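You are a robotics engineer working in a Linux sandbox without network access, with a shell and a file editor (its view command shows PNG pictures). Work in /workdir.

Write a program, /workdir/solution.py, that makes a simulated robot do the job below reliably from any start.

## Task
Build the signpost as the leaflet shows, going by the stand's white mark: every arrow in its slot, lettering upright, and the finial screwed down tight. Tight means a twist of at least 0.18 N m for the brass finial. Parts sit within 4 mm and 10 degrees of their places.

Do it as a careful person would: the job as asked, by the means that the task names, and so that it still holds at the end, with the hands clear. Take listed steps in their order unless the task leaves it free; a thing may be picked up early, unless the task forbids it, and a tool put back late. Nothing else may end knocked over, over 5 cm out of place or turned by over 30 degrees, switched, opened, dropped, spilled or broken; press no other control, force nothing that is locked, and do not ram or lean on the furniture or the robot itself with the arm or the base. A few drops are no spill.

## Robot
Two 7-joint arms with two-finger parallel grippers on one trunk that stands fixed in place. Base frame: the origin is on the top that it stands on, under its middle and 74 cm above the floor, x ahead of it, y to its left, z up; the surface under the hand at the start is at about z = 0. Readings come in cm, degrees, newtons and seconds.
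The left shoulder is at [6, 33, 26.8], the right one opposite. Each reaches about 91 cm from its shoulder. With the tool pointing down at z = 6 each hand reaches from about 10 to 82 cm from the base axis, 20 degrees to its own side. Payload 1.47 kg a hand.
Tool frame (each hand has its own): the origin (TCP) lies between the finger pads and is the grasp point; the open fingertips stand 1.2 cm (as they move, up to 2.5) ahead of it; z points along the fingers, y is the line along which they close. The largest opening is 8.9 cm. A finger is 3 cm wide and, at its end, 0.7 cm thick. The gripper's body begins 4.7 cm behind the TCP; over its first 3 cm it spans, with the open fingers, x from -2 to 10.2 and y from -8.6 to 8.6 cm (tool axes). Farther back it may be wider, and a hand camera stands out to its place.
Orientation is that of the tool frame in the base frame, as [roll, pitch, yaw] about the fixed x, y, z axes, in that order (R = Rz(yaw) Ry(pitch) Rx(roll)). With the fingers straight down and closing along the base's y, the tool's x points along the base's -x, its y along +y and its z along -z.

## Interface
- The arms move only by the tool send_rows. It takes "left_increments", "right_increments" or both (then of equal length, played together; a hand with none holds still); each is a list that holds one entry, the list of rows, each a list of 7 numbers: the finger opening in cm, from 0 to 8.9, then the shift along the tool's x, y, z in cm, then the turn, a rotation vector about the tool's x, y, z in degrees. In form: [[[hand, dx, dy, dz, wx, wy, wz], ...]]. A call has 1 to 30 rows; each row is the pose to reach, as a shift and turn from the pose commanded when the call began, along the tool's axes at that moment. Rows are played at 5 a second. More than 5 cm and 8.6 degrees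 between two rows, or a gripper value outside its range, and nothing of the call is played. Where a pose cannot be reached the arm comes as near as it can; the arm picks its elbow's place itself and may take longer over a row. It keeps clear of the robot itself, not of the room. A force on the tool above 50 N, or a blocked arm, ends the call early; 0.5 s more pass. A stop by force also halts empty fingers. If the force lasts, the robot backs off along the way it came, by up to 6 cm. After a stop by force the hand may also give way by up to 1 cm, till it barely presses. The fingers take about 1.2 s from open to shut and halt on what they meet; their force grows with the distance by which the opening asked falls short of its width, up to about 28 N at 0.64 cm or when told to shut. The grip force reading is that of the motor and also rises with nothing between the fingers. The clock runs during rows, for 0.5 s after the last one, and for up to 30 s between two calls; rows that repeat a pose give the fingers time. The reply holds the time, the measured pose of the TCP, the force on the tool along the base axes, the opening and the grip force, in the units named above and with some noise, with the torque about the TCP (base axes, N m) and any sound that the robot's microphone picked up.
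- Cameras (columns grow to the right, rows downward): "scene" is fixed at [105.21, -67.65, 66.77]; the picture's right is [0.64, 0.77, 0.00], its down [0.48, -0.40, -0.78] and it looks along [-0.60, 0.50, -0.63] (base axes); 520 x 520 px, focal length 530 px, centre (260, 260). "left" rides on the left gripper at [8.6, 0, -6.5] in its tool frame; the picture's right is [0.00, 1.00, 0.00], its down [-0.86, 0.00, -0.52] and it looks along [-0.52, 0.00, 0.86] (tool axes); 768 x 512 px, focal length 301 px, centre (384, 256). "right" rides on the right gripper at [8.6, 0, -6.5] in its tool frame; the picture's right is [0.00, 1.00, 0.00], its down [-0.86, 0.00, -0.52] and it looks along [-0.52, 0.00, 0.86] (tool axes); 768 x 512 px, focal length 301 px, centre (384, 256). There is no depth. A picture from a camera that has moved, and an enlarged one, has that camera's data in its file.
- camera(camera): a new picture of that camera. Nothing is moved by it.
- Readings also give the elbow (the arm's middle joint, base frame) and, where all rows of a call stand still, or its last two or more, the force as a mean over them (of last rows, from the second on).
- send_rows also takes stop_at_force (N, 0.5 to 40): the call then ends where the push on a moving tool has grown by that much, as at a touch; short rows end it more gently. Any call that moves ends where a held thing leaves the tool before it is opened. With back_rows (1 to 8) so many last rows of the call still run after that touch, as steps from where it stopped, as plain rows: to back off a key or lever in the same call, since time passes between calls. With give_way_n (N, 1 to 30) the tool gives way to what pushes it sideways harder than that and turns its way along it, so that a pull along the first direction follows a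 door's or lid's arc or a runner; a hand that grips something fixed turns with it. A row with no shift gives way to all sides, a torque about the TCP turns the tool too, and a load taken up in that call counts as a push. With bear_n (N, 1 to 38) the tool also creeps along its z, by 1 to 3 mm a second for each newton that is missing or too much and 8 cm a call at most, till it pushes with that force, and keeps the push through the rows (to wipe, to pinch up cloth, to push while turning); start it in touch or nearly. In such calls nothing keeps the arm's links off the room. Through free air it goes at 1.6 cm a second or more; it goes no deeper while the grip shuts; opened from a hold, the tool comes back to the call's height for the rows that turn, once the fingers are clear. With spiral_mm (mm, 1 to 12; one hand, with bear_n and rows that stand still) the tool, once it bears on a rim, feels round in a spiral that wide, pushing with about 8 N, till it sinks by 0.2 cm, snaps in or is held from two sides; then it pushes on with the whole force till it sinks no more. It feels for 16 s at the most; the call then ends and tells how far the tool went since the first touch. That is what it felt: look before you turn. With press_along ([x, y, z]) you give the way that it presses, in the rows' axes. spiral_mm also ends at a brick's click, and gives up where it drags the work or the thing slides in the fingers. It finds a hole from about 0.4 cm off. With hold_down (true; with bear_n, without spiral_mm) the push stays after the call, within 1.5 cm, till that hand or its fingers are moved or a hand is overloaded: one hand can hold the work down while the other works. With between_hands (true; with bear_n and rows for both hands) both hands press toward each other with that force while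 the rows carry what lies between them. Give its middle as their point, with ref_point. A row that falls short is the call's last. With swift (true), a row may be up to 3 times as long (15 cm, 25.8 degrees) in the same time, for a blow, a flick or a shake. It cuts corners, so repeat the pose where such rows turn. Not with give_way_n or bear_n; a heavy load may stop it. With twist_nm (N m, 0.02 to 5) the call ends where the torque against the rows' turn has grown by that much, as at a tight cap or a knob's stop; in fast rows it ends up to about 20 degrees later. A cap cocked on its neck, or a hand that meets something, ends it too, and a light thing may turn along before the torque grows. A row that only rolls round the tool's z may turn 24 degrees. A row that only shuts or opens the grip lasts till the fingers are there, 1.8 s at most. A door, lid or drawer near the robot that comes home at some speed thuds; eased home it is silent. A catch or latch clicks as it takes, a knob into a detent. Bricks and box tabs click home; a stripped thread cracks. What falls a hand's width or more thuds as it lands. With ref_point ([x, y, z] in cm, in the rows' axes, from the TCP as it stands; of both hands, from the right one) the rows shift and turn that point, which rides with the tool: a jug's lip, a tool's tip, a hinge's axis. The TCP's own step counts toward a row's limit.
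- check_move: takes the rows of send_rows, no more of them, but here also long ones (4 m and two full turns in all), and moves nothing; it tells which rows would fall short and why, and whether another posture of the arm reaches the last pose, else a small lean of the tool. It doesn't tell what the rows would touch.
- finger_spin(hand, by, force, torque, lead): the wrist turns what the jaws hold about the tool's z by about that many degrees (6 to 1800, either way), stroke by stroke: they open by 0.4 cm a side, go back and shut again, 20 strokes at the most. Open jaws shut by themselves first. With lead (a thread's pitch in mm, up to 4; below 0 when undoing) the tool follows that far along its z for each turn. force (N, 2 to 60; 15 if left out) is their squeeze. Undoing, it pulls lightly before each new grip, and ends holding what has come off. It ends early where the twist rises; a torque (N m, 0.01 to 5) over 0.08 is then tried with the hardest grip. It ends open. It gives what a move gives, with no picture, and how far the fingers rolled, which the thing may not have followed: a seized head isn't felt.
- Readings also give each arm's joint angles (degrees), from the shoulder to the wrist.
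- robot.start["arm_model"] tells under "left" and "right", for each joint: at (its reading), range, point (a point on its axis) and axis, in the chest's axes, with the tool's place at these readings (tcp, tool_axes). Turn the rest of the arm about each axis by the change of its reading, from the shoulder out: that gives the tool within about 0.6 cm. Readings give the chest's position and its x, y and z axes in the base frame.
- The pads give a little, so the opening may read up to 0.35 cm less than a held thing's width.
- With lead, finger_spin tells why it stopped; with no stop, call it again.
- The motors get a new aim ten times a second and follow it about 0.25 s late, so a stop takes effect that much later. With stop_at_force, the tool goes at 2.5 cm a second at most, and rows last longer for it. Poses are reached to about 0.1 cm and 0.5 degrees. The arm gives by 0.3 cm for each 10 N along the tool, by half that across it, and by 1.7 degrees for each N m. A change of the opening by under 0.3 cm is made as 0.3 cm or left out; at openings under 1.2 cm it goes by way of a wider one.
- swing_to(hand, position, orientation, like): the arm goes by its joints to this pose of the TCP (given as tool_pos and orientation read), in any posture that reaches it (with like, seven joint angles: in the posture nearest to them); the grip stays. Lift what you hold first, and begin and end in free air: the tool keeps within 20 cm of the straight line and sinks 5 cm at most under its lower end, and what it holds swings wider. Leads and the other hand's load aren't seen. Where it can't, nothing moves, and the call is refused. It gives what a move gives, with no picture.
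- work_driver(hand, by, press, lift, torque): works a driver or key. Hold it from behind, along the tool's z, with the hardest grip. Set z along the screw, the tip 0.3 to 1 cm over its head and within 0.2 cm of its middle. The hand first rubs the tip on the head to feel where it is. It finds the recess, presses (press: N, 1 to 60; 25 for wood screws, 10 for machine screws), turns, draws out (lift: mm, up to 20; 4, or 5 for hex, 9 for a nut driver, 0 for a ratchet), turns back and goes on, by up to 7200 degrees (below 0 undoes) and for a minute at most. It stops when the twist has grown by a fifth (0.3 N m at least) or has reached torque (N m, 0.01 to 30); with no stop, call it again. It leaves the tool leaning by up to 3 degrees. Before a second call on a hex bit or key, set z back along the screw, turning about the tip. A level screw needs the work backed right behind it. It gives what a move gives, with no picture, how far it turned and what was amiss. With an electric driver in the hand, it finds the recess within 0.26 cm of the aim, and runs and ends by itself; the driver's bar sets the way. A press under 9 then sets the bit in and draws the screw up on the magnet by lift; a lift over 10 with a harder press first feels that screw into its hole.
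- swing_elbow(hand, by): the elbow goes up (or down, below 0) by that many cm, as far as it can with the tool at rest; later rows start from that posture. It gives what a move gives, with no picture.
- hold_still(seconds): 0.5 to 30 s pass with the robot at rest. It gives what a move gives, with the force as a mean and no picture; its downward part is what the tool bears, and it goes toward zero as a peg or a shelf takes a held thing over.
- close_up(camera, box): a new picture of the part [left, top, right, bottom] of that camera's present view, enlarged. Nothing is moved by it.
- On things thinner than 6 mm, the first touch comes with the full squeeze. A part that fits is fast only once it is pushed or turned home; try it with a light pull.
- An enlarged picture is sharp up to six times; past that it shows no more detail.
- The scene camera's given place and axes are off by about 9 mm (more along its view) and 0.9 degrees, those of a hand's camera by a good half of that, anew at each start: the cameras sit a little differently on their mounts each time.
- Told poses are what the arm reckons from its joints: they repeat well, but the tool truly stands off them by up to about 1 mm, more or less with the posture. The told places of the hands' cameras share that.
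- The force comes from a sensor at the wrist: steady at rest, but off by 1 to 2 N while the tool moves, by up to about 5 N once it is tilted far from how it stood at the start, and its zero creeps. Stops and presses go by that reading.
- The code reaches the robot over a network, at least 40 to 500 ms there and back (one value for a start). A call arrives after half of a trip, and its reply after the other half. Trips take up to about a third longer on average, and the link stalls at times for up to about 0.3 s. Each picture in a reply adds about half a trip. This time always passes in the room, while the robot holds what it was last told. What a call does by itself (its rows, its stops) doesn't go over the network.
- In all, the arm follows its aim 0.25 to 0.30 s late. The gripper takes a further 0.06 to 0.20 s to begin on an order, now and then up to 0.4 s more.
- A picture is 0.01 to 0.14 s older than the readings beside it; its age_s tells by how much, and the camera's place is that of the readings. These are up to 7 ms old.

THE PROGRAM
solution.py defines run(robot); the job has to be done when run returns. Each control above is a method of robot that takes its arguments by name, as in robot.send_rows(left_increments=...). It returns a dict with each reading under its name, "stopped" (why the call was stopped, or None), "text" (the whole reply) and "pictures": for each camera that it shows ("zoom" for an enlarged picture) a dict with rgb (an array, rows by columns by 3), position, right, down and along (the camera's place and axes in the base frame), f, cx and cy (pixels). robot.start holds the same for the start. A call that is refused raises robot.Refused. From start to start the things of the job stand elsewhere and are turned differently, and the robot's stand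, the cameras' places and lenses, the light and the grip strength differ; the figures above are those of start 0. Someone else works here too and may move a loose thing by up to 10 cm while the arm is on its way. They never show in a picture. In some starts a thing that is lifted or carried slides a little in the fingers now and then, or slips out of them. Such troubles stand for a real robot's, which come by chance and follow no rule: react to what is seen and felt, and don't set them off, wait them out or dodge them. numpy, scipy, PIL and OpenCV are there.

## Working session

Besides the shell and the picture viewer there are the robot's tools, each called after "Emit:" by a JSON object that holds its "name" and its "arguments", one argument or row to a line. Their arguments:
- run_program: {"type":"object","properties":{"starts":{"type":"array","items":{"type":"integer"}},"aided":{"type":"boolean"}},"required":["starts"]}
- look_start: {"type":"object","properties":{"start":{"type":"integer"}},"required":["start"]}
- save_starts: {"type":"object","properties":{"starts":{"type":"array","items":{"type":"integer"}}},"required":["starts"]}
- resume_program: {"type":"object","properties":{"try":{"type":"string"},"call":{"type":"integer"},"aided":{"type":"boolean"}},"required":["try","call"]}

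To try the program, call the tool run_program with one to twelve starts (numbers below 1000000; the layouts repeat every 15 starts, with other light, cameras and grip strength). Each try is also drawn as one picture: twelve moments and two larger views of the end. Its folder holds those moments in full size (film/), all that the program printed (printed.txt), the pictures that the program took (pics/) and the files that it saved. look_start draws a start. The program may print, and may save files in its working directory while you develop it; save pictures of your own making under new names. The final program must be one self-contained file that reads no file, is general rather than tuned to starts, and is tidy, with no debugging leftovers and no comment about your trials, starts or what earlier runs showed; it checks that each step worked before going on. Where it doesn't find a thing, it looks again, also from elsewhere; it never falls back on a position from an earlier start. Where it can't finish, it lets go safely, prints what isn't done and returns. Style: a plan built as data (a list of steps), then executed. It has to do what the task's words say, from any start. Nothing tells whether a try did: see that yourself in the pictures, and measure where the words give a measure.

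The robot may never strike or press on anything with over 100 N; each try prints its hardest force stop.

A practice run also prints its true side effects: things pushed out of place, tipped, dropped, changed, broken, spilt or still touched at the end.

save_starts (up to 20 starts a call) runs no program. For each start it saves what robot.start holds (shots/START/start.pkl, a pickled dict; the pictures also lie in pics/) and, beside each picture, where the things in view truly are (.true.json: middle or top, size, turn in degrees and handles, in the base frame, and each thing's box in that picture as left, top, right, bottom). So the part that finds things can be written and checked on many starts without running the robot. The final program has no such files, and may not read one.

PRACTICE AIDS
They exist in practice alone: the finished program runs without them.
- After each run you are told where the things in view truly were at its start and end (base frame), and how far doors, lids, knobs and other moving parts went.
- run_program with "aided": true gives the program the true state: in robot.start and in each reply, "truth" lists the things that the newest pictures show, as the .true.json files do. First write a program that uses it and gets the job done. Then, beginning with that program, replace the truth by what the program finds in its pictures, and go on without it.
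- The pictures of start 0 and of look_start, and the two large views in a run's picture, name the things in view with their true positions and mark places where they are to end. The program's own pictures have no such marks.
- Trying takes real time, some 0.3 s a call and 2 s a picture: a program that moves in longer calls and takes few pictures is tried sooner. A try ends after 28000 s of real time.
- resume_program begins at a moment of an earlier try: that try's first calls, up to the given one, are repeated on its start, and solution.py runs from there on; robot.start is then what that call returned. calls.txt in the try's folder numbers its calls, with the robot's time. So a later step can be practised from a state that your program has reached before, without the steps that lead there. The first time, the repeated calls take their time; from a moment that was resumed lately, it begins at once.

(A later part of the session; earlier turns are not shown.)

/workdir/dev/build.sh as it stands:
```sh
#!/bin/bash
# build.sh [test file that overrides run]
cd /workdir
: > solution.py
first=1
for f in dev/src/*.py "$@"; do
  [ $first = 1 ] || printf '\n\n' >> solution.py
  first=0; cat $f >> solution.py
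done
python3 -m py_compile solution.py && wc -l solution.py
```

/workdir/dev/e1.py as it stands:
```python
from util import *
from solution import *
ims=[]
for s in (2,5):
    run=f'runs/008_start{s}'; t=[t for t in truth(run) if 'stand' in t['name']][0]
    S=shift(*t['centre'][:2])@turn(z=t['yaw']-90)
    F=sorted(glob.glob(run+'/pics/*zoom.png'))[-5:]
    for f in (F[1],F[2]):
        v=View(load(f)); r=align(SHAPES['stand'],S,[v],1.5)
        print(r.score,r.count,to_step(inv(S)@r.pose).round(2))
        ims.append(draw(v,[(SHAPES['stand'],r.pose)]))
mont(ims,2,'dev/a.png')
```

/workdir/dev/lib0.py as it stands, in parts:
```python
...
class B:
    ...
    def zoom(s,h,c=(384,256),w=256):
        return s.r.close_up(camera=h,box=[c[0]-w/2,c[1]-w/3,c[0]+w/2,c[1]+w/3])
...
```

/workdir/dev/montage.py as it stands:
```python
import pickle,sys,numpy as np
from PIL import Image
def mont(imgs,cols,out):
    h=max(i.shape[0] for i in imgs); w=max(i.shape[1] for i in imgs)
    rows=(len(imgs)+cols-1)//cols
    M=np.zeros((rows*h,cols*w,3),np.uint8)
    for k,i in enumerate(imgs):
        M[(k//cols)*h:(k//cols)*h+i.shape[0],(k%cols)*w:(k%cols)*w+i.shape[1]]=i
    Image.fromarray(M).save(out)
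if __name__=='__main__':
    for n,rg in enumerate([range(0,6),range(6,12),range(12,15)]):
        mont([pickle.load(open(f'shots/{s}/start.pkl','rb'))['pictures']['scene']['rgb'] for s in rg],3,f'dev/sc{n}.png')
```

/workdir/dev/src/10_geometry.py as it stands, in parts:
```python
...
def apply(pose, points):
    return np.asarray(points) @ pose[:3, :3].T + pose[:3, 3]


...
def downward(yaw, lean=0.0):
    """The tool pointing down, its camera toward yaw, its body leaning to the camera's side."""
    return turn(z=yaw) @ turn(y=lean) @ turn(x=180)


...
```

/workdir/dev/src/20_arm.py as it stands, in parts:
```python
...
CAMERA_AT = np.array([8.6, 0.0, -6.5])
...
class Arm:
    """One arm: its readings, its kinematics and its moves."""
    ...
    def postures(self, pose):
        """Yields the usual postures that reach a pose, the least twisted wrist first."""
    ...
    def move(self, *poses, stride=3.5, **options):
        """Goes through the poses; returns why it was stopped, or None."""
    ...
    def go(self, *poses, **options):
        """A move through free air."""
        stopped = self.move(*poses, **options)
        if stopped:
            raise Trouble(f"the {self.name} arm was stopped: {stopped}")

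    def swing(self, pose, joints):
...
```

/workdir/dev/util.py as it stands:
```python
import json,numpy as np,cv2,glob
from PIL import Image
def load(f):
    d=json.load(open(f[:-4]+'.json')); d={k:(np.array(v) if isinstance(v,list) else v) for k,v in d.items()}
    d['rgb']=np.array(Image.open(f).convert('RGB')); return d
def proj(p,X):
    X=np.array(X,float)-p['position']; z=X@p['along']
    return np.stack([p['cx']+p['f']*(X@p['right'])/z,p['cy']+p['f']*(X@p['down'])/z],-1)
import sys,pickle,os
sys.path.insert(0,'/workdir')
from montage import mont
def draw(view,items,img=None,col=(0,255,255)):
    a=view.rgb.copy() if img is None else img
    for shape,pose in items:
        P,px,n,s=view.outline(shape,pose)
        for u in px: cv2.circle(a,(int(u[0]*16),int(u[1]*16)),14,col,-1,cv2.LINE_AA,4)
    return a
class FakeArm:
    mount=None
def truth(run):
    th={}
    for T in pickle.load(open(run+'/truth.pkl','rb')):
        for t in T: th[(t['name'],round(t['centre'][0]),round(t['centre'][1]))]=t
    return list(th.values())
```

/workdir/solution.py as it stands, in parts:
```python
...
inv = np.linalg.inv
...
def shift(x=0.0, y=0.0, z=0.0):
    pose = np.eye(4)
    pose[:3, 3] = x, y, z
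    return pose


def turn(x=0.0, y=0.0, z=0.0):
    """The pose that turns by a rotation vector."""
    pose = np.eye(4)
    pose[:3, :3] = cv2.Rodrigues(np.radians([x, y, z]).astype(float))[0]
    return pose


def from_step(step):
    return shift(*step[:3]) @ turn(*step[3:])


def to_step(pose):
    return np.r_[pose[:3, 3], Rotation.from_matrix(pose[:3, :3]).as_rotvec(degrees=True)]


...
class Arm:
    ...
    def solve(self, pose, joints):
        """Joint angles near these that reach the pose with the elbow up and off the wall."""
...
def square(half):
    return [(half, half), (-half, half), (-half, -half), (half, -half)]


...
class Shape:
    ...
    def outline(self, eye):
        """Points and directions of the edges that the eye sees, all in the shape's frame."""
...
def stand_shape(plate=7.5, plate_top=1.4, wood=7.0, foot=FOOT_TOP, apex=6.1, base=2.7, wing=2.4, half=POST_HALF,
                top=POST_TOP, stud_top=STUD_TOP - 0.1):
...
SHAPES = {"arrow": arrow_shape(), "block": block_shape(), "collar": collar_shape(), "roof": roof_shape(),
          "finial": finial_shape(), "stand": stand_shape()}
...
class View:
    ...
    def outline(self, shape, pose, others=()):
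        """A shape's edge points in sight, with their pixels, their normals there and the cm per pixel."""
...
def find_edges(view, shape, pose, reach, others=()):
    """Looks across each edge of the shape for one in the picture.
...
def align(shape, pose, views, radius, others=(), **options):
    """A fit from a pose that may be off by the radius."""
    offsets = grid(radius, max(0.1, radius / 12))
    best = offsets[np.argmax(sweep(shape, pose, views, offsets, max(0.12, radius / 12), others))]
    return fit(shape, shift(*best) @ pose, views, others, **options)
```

View /workdir/dev/a.png

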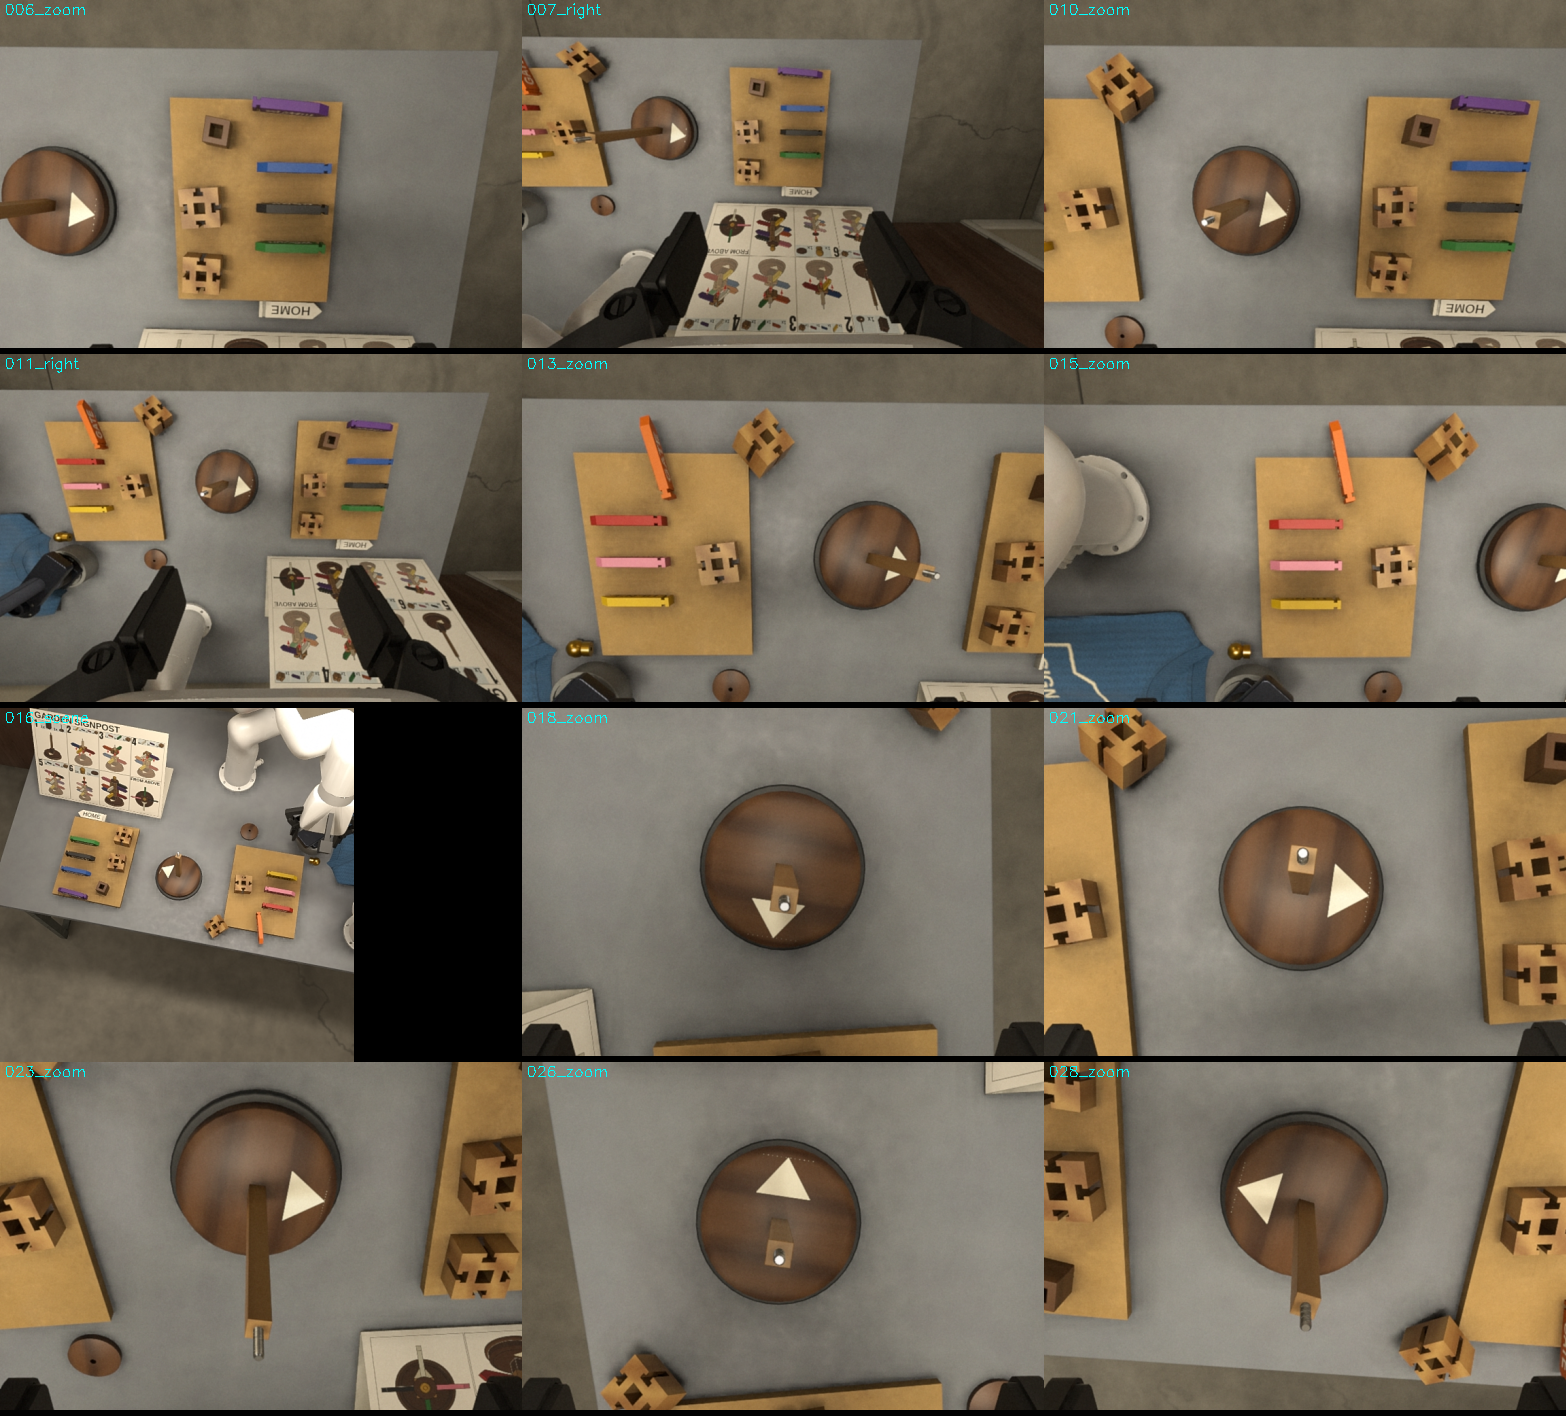

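```bash
cd /workdir; python3 dev/e1.py
```

```text
0.5469904745449338 203 [-0.41  0.25 -0.4  -0.08 -0.29 -0.27]
0.5780778927944142 391 [-0.31 -0.18  0.12 -0.34  0.58 -1.07]
0.6048337230415283 203 [ 0.19 -0.38  0.25 -0.05  0.41  0.56]
0.5895273587046514 390 [ 0.2  -0.03  0.18  0.01  0.25  1.11]
```

```bash
cd /workdir; cat > dev/ba.py <<'E'
"""offline bundle adjustment of dimensions"""
from util import *
from solution import *
def adj(T):
    # step in frame B -> step in frame A, T = pose of B in A (degrees)
    R,p=T[:3,:3],T[:3,3]; K=np.array([[0,-p[2],p[1]],[p[2],0,-p[0]],[-p[1],p[0],0]])
    A=np.zeros((6,6)); A[:3,:3]=R; A[3:,3:]=R; A[:3,3:]=K@R*np.pi/180; return A
class NV(View):
    nuis=np.eye(4)
    @property
    def pose(self): return self.told@self.arm.mount@self.nuis
def ba(make,dims,objs,reaches,free_mount=True,dimsig=.3,ksig=(.03,.04)):
    """objs: list of dict(pose,views,sig,ref)"""
    names=list(dims); d0=dict(dims); idx={}; n=len(names)
    def slot(k):
        nonlocal n
        if k not in idx: idx[k]=n; n+=6
        return slice(idx[k],idx[k]+6)
    for o in objs:
        slot(id(o))
        for v in o['views']: slot(id(v)); slot(id(v.arm))
    for reach in reaches:
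        sh=make(**dims); shs=[make(**{**dims,k:dims[k]+1e-5}) for k in names]
        H=np.zeros((n,n)); g=np.zeros(n); sc=[]
        for i,k in enumerate(names): H[i,i]+=1/dimsig**2; g[i]-=(dims[k]-d0[k])/dimsig**2
        V={}
        for o in objs:
            s=slot(id(o)); W=np.diag(1/np.square(o['sig'])); H[s,s]+=W; g[s]-=W@to_step(inv(o['ref'])@o['pose'])
            for v in o['views']:
                V[id(v)]=v
                J,off,cl,scale=find_edges(v,sh,o['pose'],reach)
                if len(off)==0: continue
                P=v.outline(sh,o['pose'])[0]; D=[]
                for s2 in shs:
                    P2=v.outline(s2,o['pose'])[0]
                    D.append((((P2-P)@o['pose'][:3,:3])*J[:,:3]).sum(1)/1e-5 if P2.shape==P.shape and abs(P2-P).max()<1e-3 else 0*off)
                Jc=-J@adj(inv(o['pose'])@v.pose)
                A=np.c_[np.array(D).T,J,Jc,Jc]; cols=np.r_[np.arange(len(names)),np.arange(n)[s],np.arange(n)[slot(id(v))],np.arange(n)[slot(id(v.arm))]]
                sp=np.hypot(.015,.6*scale); w=cl/sp**2/(1+(off/max(reach*.4,.04))**2)**2*.3
                H[np.ix_(cols,cols)]+=A.T*w@A; g[cols]+=A.T*w@off
                sc.append(np.mean(cl*np.exp(-.5*(off/1.4/sp)**2)))
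        arms={id(v.arm):v.arm for v in V.values()}
        for v in V.values():
            s=slot(id(v)); W=np.diag(1/np.repeat(ksig,3)**2); H[s,s]+=W; g[s]-=W@to_step(v.nuis)
        for a in arms.values():
            s=slot(id(a)); W=np.eye(6)*(1/.5**2 if free_mount else 1e6); H[s,s]+=W
            if free_mount: g[s]-=W@to_step(a.mount)
        x=np.linalg.solve(H,g)
        for i,k in enumerate(names): dims[k]+=x[i]
        for o in objs: o['pose']=o['pose']@from_step(x[slot(id(o))])
        for v in V.values(): v.nuis=v.nuis@from_step(x[slot(id(v))])
        for a in arms.values(): a.mount=a.mount@from_step(x[slot(id(a))])
        print(reach,round(np.mean(sc),3),{k:round(float(v),3) for k,v in dims.items()})
    print('sigma',np.sqrt(np.diag(inv(H))[:len(names)]).round(3))
    return dims
E
cat > dev/e2.py <<'E'
from ba import *
objs=[]
for s in range(8):
    run=f'runs/008_start{s}'; t=[t for t in truth(run) if 'stand' in t['name']][0]
    S=shift(*t['centre'][:2])@turn(z=t['yaw']-90); arm=FakeArm(); arm.mount=np.eye(4)
    F=sorted(glob.glob(run+'/pics/*zoom.png')); F=F[1:3]+F[-5:]
    vs=[NV(load(f),arm) for f in F]; st=[]
    for v in vs:
        r=align(SHAPES['stand'],S,[v],1.5,slack=(2,2,1,1,1,1.5)); v.nuis=inv(v.told)@S@inv(r.pose)@v.told; st.append(to_step(v.nuis))
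    m=from_step(np.median(st,0)); arm.mount=m
    for v in vs: v.nuis=inv(m)@v.nuis
    objs.append(dict(pose=S,ref=S,views=vs,sig=(1,1,.05,.02,.02,3)))
dims=dict(plate=7.5, plate_top=1.4, wood=7.0, foot=2.6, apex=6.1, base=2.7, wing=2.4, half=.68,top=20.2, stud_top=23.0)
ba(stand_shape,dims,objs,[.3,.3,.3,.2,.2,.12,.12,.08,.08,.08])
for o in objs:
    print(to_step(inv(o['ref'])@o['pose']).round(2),to_step(o['views'][0].arm.mount).round(2),np.std([to_step(v.nuis) for v in o['views']],0).round(3))
pickle.dump([o['views'][0].arm.mount for o in objs],open('dev/mounts.pkl','wb'))
sh=stand_shape(**dims)
mont([draw(v,[(sh,o['pose'])])[:,130:640] for o in objs[1:3] for v in o['views'][3:7:1][:3]],3,'dev/a.png')
E
python3 dev/e2.py
```

```text
0.3 0.565 {'plate': 7.427, 'plate_top': 1.234, 'wood': 6.907, 'foot': 2.816, 'apex': 5.978, 'base': 2.651, 'wing': 2.387, 'half': 0.685, 'top': 20.411, 'stud_top': 23.084}
0.3 0.562 {'plate': 7.442, 'plate_top': 1.098, 'wood': 6.893, 'foot': 2.936, 'apex': 5.95, 'base': 2.635, 'wing': 2.383, 'half': 0.687, 'top': 20.482, 'stud_top': 23.09}
0.3 0.586 {'plate': 7.455, 'plate_top': 1.057, 'wood': 6.872, 'foot': 3.137, 'apex': 5.922, 'base': 2.619, 'wing': 2.375, 'half': 0.687, 'top': 20.615, 'stud_top': 23.147}
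0.2 0.652 {'plate': 7.446, 'plate_top': 1.179, 'wood': 6.85, 'foot': 3.363, 'apex': 5.897, 'base': 2.605, 'wing': 2.368, 'half': 0.687, 'top': 20.764, 'stud_top': 23.251}
0.2 0.677 {'plate': 7.446, 'plate_top': 1.21, 'wood': 6.84, 'foot': 3.445, 'apex': 5.886, 'base': 2.598, 'wing': 2.366, 'half': 0.687, 'top': 20.816, 'stud_top': 23.282}
0.12 0.703 {'plate': 7.444, 'plate_top': 1.215, 'wood': 6.833, 'foot': 3.462, 'apex': 5.88, 'base': 2.593, 'wing': 2.366, 'half': 0.687, 'top': 20.818, 'stud_top': 23.28}
0.12 0.707 {'plate': 7.445, 'plate_top': 1.207, 'wood': 6.829, 'foot': 3.464, 'apex': 5.878, 'base': 2.59, 'wing': 2.367, 'half': 0.687, 'top': 20.823, 'stud_top': 23.282}
0.08 0.713 {'plate': 7.446, 'plate_top': 1.193, 'wood': 6.824, 'foot': 3.457, 'apex': 5.876, 'base': 2.588, 'wing': 2.367, 'half': 0.687, 'top': 20.82, 'stud_top': 23.277}
0.08 0.718 {'plate': 7.448, 'plate_top': 1.173, 'wood': 6.82, 'foot': 3.448, 'apex': 5.875, 'base': 2.587, 'wing': 2.367, 'half': 0.687, 'top': 20.816, 'stud_top': 23.276}
0.08 0.722 {'plate': 7.452, 'plate_top': 1.143, 'wood': 6.815, 'foot': 3.435, 'apex': 5.875, 'base': 2.587, 'wing': 2.367, 'half': 0.687, 'top': 20.807, 'stud_top': 23.272}
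sigma [0.007 0.03  0.006 0.024 0.009 0.004 0.006 0.001 0.027 0.03 ]
[ 0.04  0.08  0.02  0.   -0.04  0.17] [-0.19  0.28  0.88  0.03  0.21  0.19] [0.016 0.007 0.006 0.014 0.023 0.008]
[ 0.02  0.02  0.02 -0.01 -0.01  0.3 ] [ 0.18 -0.23  0.25  0.13 -0.3   0.43] [0.008 0.005 0.006 0.01  0.009 0.003]
[-0.05  0.07  0.01 -0.    0.04 -0.13] [-0.15  0.26 -0.59  0.19  0.5   0.12] [0.013 0.01  0.01  0.022 0.019 0.011]
[ 0.06  0.01 -0.01  0.02  0.   -0.34] [ 0.06  0.05 -0.07 -0.09 -0.26  0.03] [0.004 0.012 0.01  0.012 0.013 0.005]
[ 0.03  0.12 -0.    0.02 -0.01 -0.29] [ 0.21  0.02 -0.91 -0.26  0.49 -0.36] [0.024 0.033 0.01  0.047 0.028 0.006]
[ 0.1   0.06  0.02  0.02 -0.01  0.48] [ 0.29  0.26  0.12 -0.15 -0.19  0.14] [0.01  0.008 0.005 0.016 0.015 0.003]
[ 0.04 -0.04  0.02  0.   -0.02  0.37] [-0.2   0.15  0.18  0.69 -0.45  0.15] [0.008 0.007 0.005 0.012 0.018 0.004]
[ 0.01 -0.03  0.01  0.02  0.03 -0.3 ] [-0.13  0.49  0.38  0.52 -0.48  0.28] [0.007 0.005 0.006 0.015 0.018 0.008]
```

View /workdir/dev/a.png

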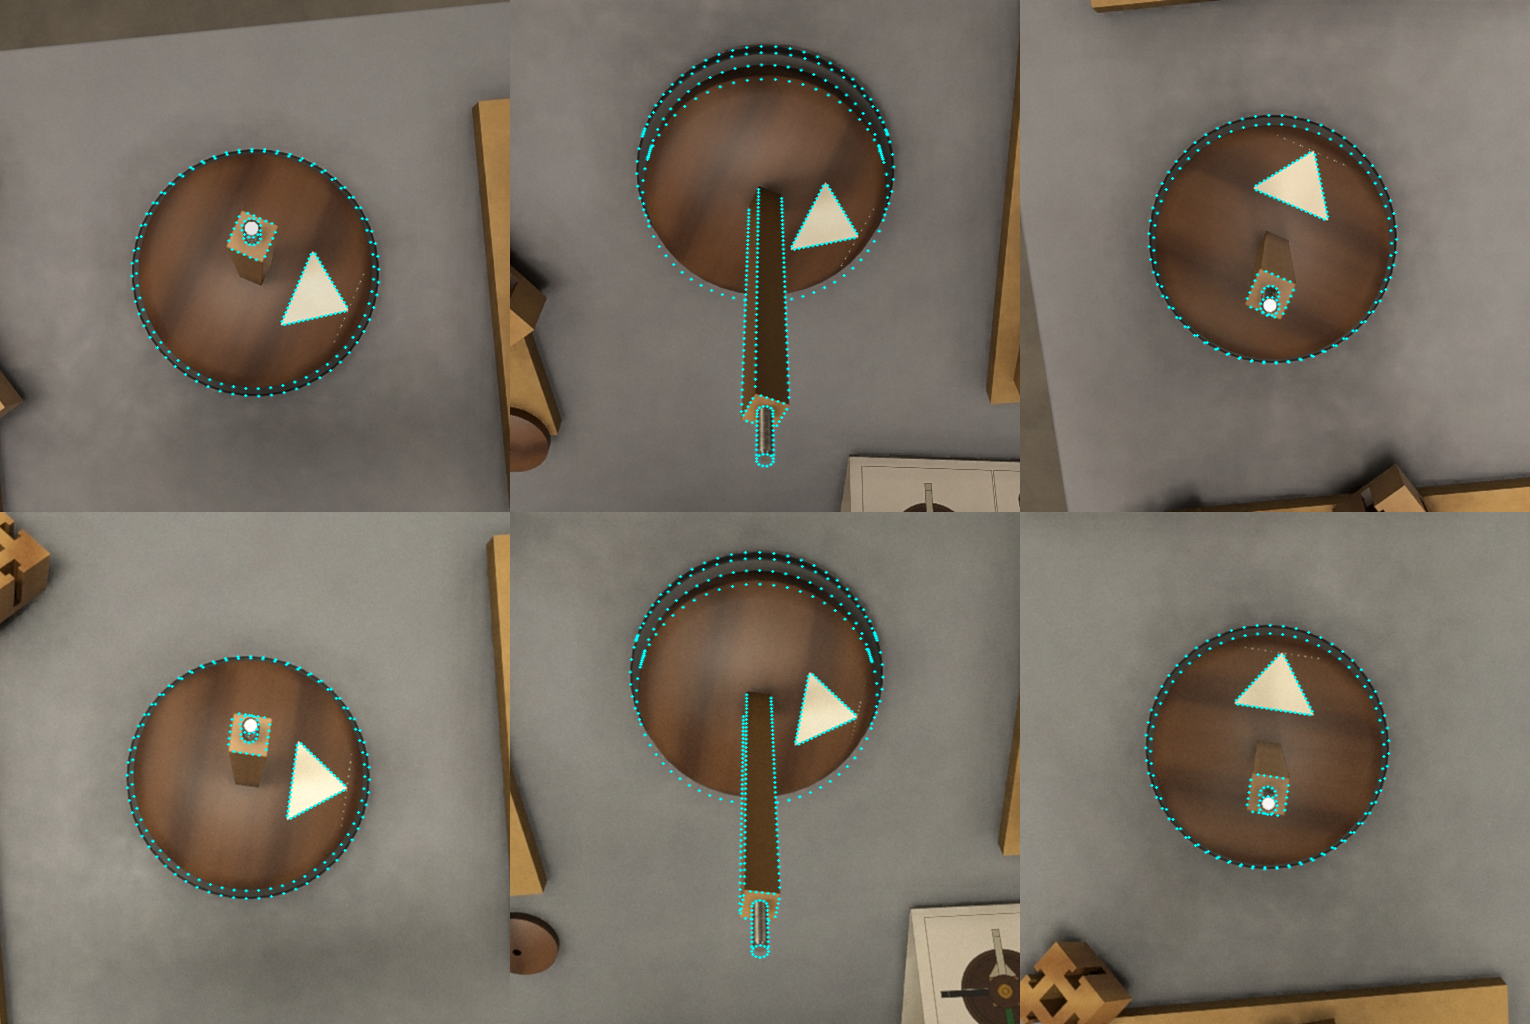

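```bash
cd /workdir; cat > dev/t_side.py <<'E'
import pickle
def run(robot):
    rd=dict(robot.start); L,R=Arm(robot,'left',rd),Arm(robot,'right',rd)
    def sw(a,T):
        q=next(a.postures(T),None)
        if q is None: print('no ik',T[:3,3]); return False
        try: a.swing(T,q)
        except Trouble as e: print(e); return False
        return True
    def look(c,yaw,el,d,w,low=True):
        T=downward(yaw,90-el-31); at=np.array(c)-d*downward(yaw,90-el)[:3,2]
        T=shift(*(at-apply(T,CAMERA_AT)))@T
        up=shift(z=max(0,36-T[2,3]))@T
        if not sw(R,up): return
        if R.move(T): print('short',c,yaw)
        robot.close_up(camera='right',box=[384-w/2,256-w/3,384+w/2,256+w/3])
        R.move(up)
    for a in (L,R): a.go(shift(z=40-a.aim[2,3])@a.aim)
    sw(L,shift(28,50,40)@downward(180))
    S=[46.3,-11.4]
    look([*S,2],170,20,26,220)
    look([*S,2],110,25,28,220)
    look([*S,21.5],170,2,20,128)
    look([*S,21.5],110,15,20,128)
    look([*S,12],150,35,32,384)
    look([*S,12],200,45,30,384)
    look([19.4,-9.8,2.4],45,30,24,128)
    look([19.4,-9.8,2.4],0,45,22,128)
    look([19.4,-9.8,2.4],45,80,22,128)
    look([12.7,0.7,3.4],10,28,24,128)
    look([12.7,0.7,3.4],45,50,22,128)
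    look([12.7,0.7,3.4],0,80,22,128)
    for yaw,el in ((135,35),(180,55),(45,85),(-60,80)): look([62.2,-21.2,3.7],yaw,el,22,128)
    for yaw,el in ((135,40),(100,55),(45,85)): look([49.5,-33.9,3.4],yaw,el,22,140)
    for yaw,el in ((190,35),(30,35),(45,85),(120,50)): look([31.2,15.4,3],yaw,el,22,180)
E
dev/build.sh dev/t_side.py
```

```text
654 solution.py
```

Emit:
{"name": "run_program", "arguments": {
  "starts": [1],
  "aided": true
}}

```text
start 1: the program ran to its end; ended at 186 s after 91 calls; force stops 0; side effects: none; picture: runs/009_start1/film.png
truly, at the start (base frame, cm): signpost stand middle [46.3, -11.4, 11.6], turned 16.0 degrees; post collar middle [62.2, -21.2, 3.7], turned 135.0 degrees; slotted block middle [55.9, -27.6, 3.4], turned 139.0 degrees; slotted block middle [38.3, 7.9, 3.4], turned -118.0 degrees; slotted block middle [49.5, -33.9, 3.4], turned 132.0 degrees; slotted block middle [29.7, -2.7, 3.4], turned -103.0 degrees; arrow sign middle [28.4, 9.1, 3.0], turned -52.0 degrees; arrow sign middle [68.1, -32.3, 3.0], turned 135.0 degrees; arrow sign middle [18.4, 3.5, 3.0], turned 126.0 degrees; arrow sign middle [60.7, -39.6, 3.0], turned 135.0 degrees; arrow sign middle [31.2, 15.4, 3.0], turned -61.0 degrees; arrow sign middle [72.4, -27.1, 3.0], turned -114.0 degrees; arrow sign middle [55.6, -45.1, 3.0], turned 10.0 degrees; arrow sign middle [23.9, 7.1, 3.0], turned 126.0 degrees; arrow sign middle [66.4, -36.4, 3.0], turned -44.0 degrees; brass finial middle [12.7, 0.7, 3.4], turned 135.0 degrees
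truly, at the end (base frame, cm): signpost stand middle [37.9, -16.6, 11.6], turned 26.0 degrees; post collar middle [62.2, -21.2, 3.7], turned 135.0 degrees; slotted block middle [55.9, -27.6, 3.4], turned 139.0 degrees; slotted block middle [38.3, 7.9, 3.4], turned -118.0 degrees; slotted block middle [49.5, -33.9, 3.4], turned 132.0 degrees; slotted block middle [29.7, -2.7, 3.4], turned -103.0 degrees; arrow sign middle [28.4, 9.1, 3.0], turned -52.0 degrees; arrow sign middle [68.1, -32.3, 3.0], turned 135.0 degrees; arrow sign middle [18.4, 3.5, 3.0], turned 126.0 degrees; arrow sign middle [60.7, -39.6, 3.0], turned 135.0 degrees; arrow sign middle [31.2, 15.4, 3.0], turned -61.0 degrees; arrow sign middle [72.4, -27.1, 3.0], turned -114.0 degrees; arrow sign middle [55.6, -45.1, 3.0], turned 10.0 degrees; arrow sign middle [23.9, 7.1, 3.0], turned 126.0 degrees; arrow sign middle [66.4, -36.4, 3.0], turned -44.0 degrees; post roof middle [19.4, -9.8, 2.4], turned -64.0 degrees
no ik [37.7134341  19.16053293 36.        ]
```

```bash
cd /workdir && ls && cat dev/build.sh && cat dev/src/00_head.py dev/src/10_geometry.py dev/src/20_arm.py
```

```text
__pycache__
dev
pics
runs
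shots
solution.py
start0
#!/bin/bash
# build.sh [test file that overrides run]
cd /workdir
: > solution.py
first=1
for f in dev/src/*.py "$@"; do
  [ $first = 1 ] || printf '\n\n' >> solution.py
  first=0; cat $f >> solution.py
done
python3 -m py_compile solution.py && wc -l solution.py
"""Builds the garden signpost as its leaflet shows."""
import itertools
from dataclasses import dataclass
from functools import lru_cache

import cv2
import numpy as np
from scipy.optimize import linear_sum_assignment
from scipy.spatial.transform import Rotation
# ---------------------------------------------------------------- geometry
# A pose is a 4 x 4 matrix.  Lengths are in cm, angles in degrees.

inv = np.linalg.inv
norm = np.linalg.norm
UP = np.array([0.0, 0.0, 1.0])


def shift(x=0.0, y=0.0, z=0.0):
    pose = np.eye(4)
    pose[:3, 3] = x, y, z
    return pose


def turn(x=0.0, y=0.0, z=0.0):
    """The pose that turns by a rotation vector."""
    pose = np.eye(4)
    pose[:3, :3] = cv2.Rodrigues(np.radians([x, y, z]).astype(float))[0]
    return pose


def from_step(step):
    return shift(*step[:3]) @ turn(*step[3:])


def to_step(pose):
    return np.r_[pose[:3, 3], Rotation.from_matrix(pose[:3, :3]).as_rotvec(degrees=True)]


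def apply(pose, points):
    return np.asarray(points) @ pose[:3, :3].T + pose[:3, 3]


def apart(a, b):
    """The distance and the angle between two poses."""
    step = to_step(inv(a) @ b)
    return norm(step[:3]), norm(step[3:])


def heading(vector):
    return np.degrees(np.arctan2(vector[1], vector[0]))


def slant(pose):
    """How far a pose's z leans from the vertical."""
    return np.degrees(np.arccos(np.clip(pose[2, 2], -1, 1)))


def downward(yaw, lean=0.0):
    """The tool pointing down, its camera toward yaw, its body leaning to the camera's side."""
    return turn(z=yaw) @ turn(y=lean) @ turn(x=180)


def box(xs, ys, zs):
    """A box as (pose of its middle, half sizes)."""
    span = np.array([xs, ys, zs], float)
    return shift(*span.mean(1)), np.abs(span[:, 1] - span[:, 0]) / 2


def moved(pose, boxes):
    return [(pose @ middle, half) for middle, half in boxes]


def corners(boxes):
    signs = np.array(list(itertools.product((-1, 1), repeat=3)))
    return np.concatenate([apply(middle, signs * half) for middle, half in boxes])


def skin(boxes, spacing):
    """Points spread over the faces of boxes."""
    points = []
    for middle, half in boxes:
        axes = [np.linspace(-1, 1, int(2 * h / spacing) + 2) for h in half]
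        grid = np.stack(np.meshgrid(*axes), -1).reshape(-1, 3)
        points.append(apply(middle, grid[np.abs(grid).max(1) == 1] * half))
    return np.concatenate(points)


def distances(points, boxes):
    """How far each point lies outside the nearest box (below 0: inside it)."""
    least = np.full(len(points), 99.0)
    for middle, half in boxes:
        over = np.abs((points - middle[:3, 3]) @ middle[:3, :3]) - half
        outside = np.sqrt((np.maximum(over, 0) ** 2).sum(1))
        least = np.minimum(least, outside + np.minimum(over.max(1), 0))
    return least


def hidden(points, eye, boxes, slack=0.06):
    """Which points a box hides from the eye."""
    result = np.zeros(len(points), bool)
    for middle, half in boxes:
        start = (points - middle[:3, 3]) @ middle[:3, :3]
        ray = (eye - points) @ middle[:3, :3] + 1e-9
        near, far = (slack - half - start) / ray, (half - slack - start) / ray
        enter, leave = np.minimum(near, far).max(1), np.maximum(near, far).min(1)
        result |= (enter < leave) & (leave > 0) & (enter < 1)
    return result
# ---------------------------------------------------------------- the arms

WIDE = 8.9
CAMERA_AT = np.array([8.6, 0.0, -6.5])
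CAMERA_LEAN = 31.0
BEHIND = np.array([-0.707, -0.707, 0.0])    # the way from the robot to the wall at its back
ELBOW_ROOM = 30.0                           # how far that way an elbow may go


class Trouble(Exception):
    """A step went wrong; it may be tried again."""


@lru_cache(maxsize=None)
def hand_boxes(opening):
    """The gripper's shape in the tool's frame; its first four boxes are the fingers' ends."""
    tip, gap = finger_tip(opening), opening / 2
    knuckle = 5.4 + 0.34 * opening
    ends, links = [], []
    for side in (-1, 1):
        ends += [box((-1.55, 1.55), (side * gap, side * (gap + 0.7)), (tip - 4.0, tip)),
                 box((-0.9, 0.9), (side * gap, side * (gap + 1.4)), (tip - 4.0, tip - 0.85))]
        links += [box((-1.6, 1.6), (side * gap, side * (gap + 1.9)), (tip - 5.4, tip - 3.6)),
                  box((-1.6, 1.6), (side * min(gap, 3.0), side * (gap + 3.6)), (-5.5, tip - 5.2)),
                  box((-0.9, 0.9), (side * 4.0, side * knuckle), (-8.0, tip - 6.0))]
    body = [box((-2.5, 2.5), (-5.0, 5.0), (-8.0, -4.7)),
            box((-3.7, 3.7), (-5.0, 5.0), (-15.0, -8.0)),
            box((-4.2, 4.2), (-5.2, 5.2), (-24.0, -15.0)),
            box((-5.6, -3.0), (-1.7, 1.7), (-11.9, -8.2)),
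            box((3.0, 8.0), (-1.0, 1.0), (-12.5, -8.5)),
            box((7.2, 10.8), (-2.2, 2.2), (-9.8, -6.6))]
    return ends + links + body


def finger_tip(opening):
    """How far the fingertips stand ahead of the TCP."""
    return float(np.interp(opening, [0, 1.2, 3, 5, 7, 8.9], [2.45, 2.47, 2.42, 2.2, 1.8, 1.2]))


@lru_cache(maxsize=None)
def hand_points(opening):
    boxes = hand_boxes(opening)
    return np.r_[skin(boxes[:4], 0.6), skin(boxes[4:], 1.3)]


class Arm:
    """One arm: its readings, its kinematics and its moves."""

    def __init__(self, robot, name, readings):
        self.robot, self.name, self.readings = robot, name, readings
        model = readings["arm_model"][name]
        chest = shift(*readings["chest position"])
        chest[:3, :3] = np.transpose(readings["chest axes"])
        self.zero = np.array(model["at"])
        self.limits = np.array(model["range"])
        self.pivots = apply(chest, model["point"])
        self.axes = np.array(model["axis"]) @ chest[:3, :3].T
        self.axes /= norm(self.axes, axis=1, keepdims=True)
        tool = shift(*model["tcp"])
        tool[:3, :3] = np.transpose(model["tool_axes"])
        self.tool = chest @ tool
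        self.aim = self.pose
        self.grip = WIDE
        self.mount = None

    def reading(self, name):
        return np.array(self.readings[f"{self.name}_{name}"], float)

    @property
    def pose(self):
        pose = shift(*self.reading("tool_pos"))
        pose[:3, :3] = Rotation.from_euler("xyz", self.reading("orientation"), degrees=True).as_matrix()
        return pose

    @property
    def joints(self):
        return self.reading("joint angles")

    @property
    def opening(self):
        return float(self.reading("opening"))

    def forward(self, joints):
        """The tool's pose, and a point and the direction of each joint's axis."""
        link, pivots, axes = np.eye(4), [], []
        for pivot, axis, angle in zip(self.pivots, self.axes, np.radians(joints - self.zero)):
            pivots.append(link[:3, :3] @ pivot + link[:3, 3])
            axes.append(link[:3, :3] @ axis)
            step = np.eye(4)
            step[:3, :3] = cv2.Rodrigues(axis * angle)[0]
            step[:3, 3] = pivot - step[:3, :3] @ pivot
            link = link @ step
        return link @ self.tool, np.array(pivots), np.array(axes)

    def solve(self, pose, joints):
        """Joint angles near these that reach the pose with the elbow up and off the wall."""
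        low, high = self.limits[:, 0] + 9.0, self.limits[:, 1] - 9.0
        low[3] = 27.0
        joints = np.clip(joints, low, high)
        for count in range(40):
            tool, pivots, axes = self.forward(joints)
            twist = cv2.Rodrigues(pose[:3, :3] @ tool[:3, :3].T)[0].ravel()
            miss = np.r_[pose[:3, 3] - tool[:3, 3], 20 * twist]
            slopes = np.radians(np.r_[np.cross(axes, tool[:3, 3] - pivots).T, 20 * axes.T])
            back = pivots[3] @ BEHIND - ELBOW_ROOM
            backing = np.radians(np.cross(axes, pivots[3] - pivots) @ BEHIND) * (np.arange(7) < 3)
            beyond = joints - np.clip(joints, low, high)
            rows = np.r_[slopes, [backing * 0.2 * (back > 0)], np.diag(0.3 * (beyond != 0)),
                         [np.eye(7)[2] * 0.003], np.eye(7) * 0.012]
            wants = np.r_[miss, -0.2 * max(back, 0), -0.3 * beyond, -0.003 * joints[2], np.zeros(7)]
            step = np.linalg.solve(rows.T @ rows, rows.T @ wants)
            joints = joints + step * min(1.0, 25 / (np.abs(step).max() + 1e-9))
            if np.abs(step).max() < 0.1 or (count > 15 and norm(miss) > 3):
                break
        return joints if norm(miss) < 0.15 and back < 1.0 and np.abs(beyond).max() < 1.5 else None

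    def postures(self, pose):
        """Yields the usual postures that reach a pose, the least twisted wrist first."""
        way = pose[:3, 3] - 20 * pose[:3, 2] - self.pivots[0]
        seed = np.array([heading(way) * self.axes[0, 2], 0.0, 0.0, 100.0, 0.0, 80.0, 0.0])
        tool, _, axes = self.forward(seed)
        roll = (heading(pose[:3, 1]) - heading(tool[:3, 1])) * np.sign(axes[6, 2])
        roll = (roll + 180) % 360 - 180
        for seed[6] in [roll] + [roll - 360 * np.sign(roll)] * int(abs(roll) > 110):
            joints = self.solve(pose, seed)
            if joints is not None:
                yield joints

    def bones(self, joints):
        """Points along the arm from the shoulder to the wrist."""
        pivots = self.forward(joints)[1]
        return np.concatenate([np.linspace(pivots[a], pivots[b], 7) for a, b in ((1, 3), (3, 5), (5, 6))])

    def note(self, reply):
        self.readings.update({key: value for key, value in reply.items() if key != "pictures"})
        return reply

    def rows_to(self, poses, stride=3.5):
        """Rows that lead through the poses in straight lines, each with the pose that it reaches."""
        path, last = [], self.aim
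        for pose in poses:
            step = to_step(inv(last) @ pose)
            count = int(max(1, np.ceil(norm(step[:3]) / stride), np.ceil(norm(step[3:]) / 7)))
            path += [last @ from_step(step * k / count) for k in range(1, count + 1)]
            last = pose
        return path

    def rows(self, path):
        rows = [[float(self.grip), *map(float, to_step(inv(self.aim) @ pose))] for pose in path]
        return {f"{self.name}_increments": [rows]}

    def move(self, *poses, stride=3.5, **options):
        """Goes through the poses; returns why it was stopped, or None."""
        path = self.rows_to(poses, stride)
        for first in range(0, len(path), 30):
            piece, before = path[first:first + 30], self.aim
            reply = self.note(self.robot.send_rows(**self.rows(piece), **options))
            self.aim = piece[-1]
            distance, angle = apart(self.aim, self.pose)
            if reply["stopped"]:
                self.aim = self.pose
                return reply["stopped"]
            if "out of reach" in reply["text"] and (distance > 0.5 or angle > 3):
                self.aim = self.pose
                return "out of reach"
            if apart(before, self.aim)[0] > 2.0 and (distance > 0.1 or angle > 0.4):
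                self.aim = self.aim @ from_step(0.7 * to_step(inv(self.aim) @ self.pose))
        return None

    def go(self, *poses, **options):
        """A move through free air."""
        stopped = self.move(*poses, **options)
        if stopped:
            raise Trouble(f"the {self.name} arm was stopped: {stopped}")

    def swing(self, pose, joints):
        angles = Rotation.from_matrix(pose[:3, :3]).as_euler("xyz", degrees=True)
        try:
            reply = self.note(self.robot.swing_to(hand=self.name, position=pose[:3, 3].tolist(),
                                                  orientation=angles.tolist(), like=joints.tolist()))
        except self.robot.Refused as refusal:
            raise Trouble(f"the {self.name} arm can't swing there: {refusal}")
        self.aim = self.pose if reply["stopped"] else pose
        if reply["stopped"]:
            raise Trouble(f"the {self.name} arm was stopped: {reply['stopped']}")

        self.grip = min(max(opening, 0.0), WIDE)
        self.note(self.robot.send_rows(**self.rows([self.aim] * 2)))
```

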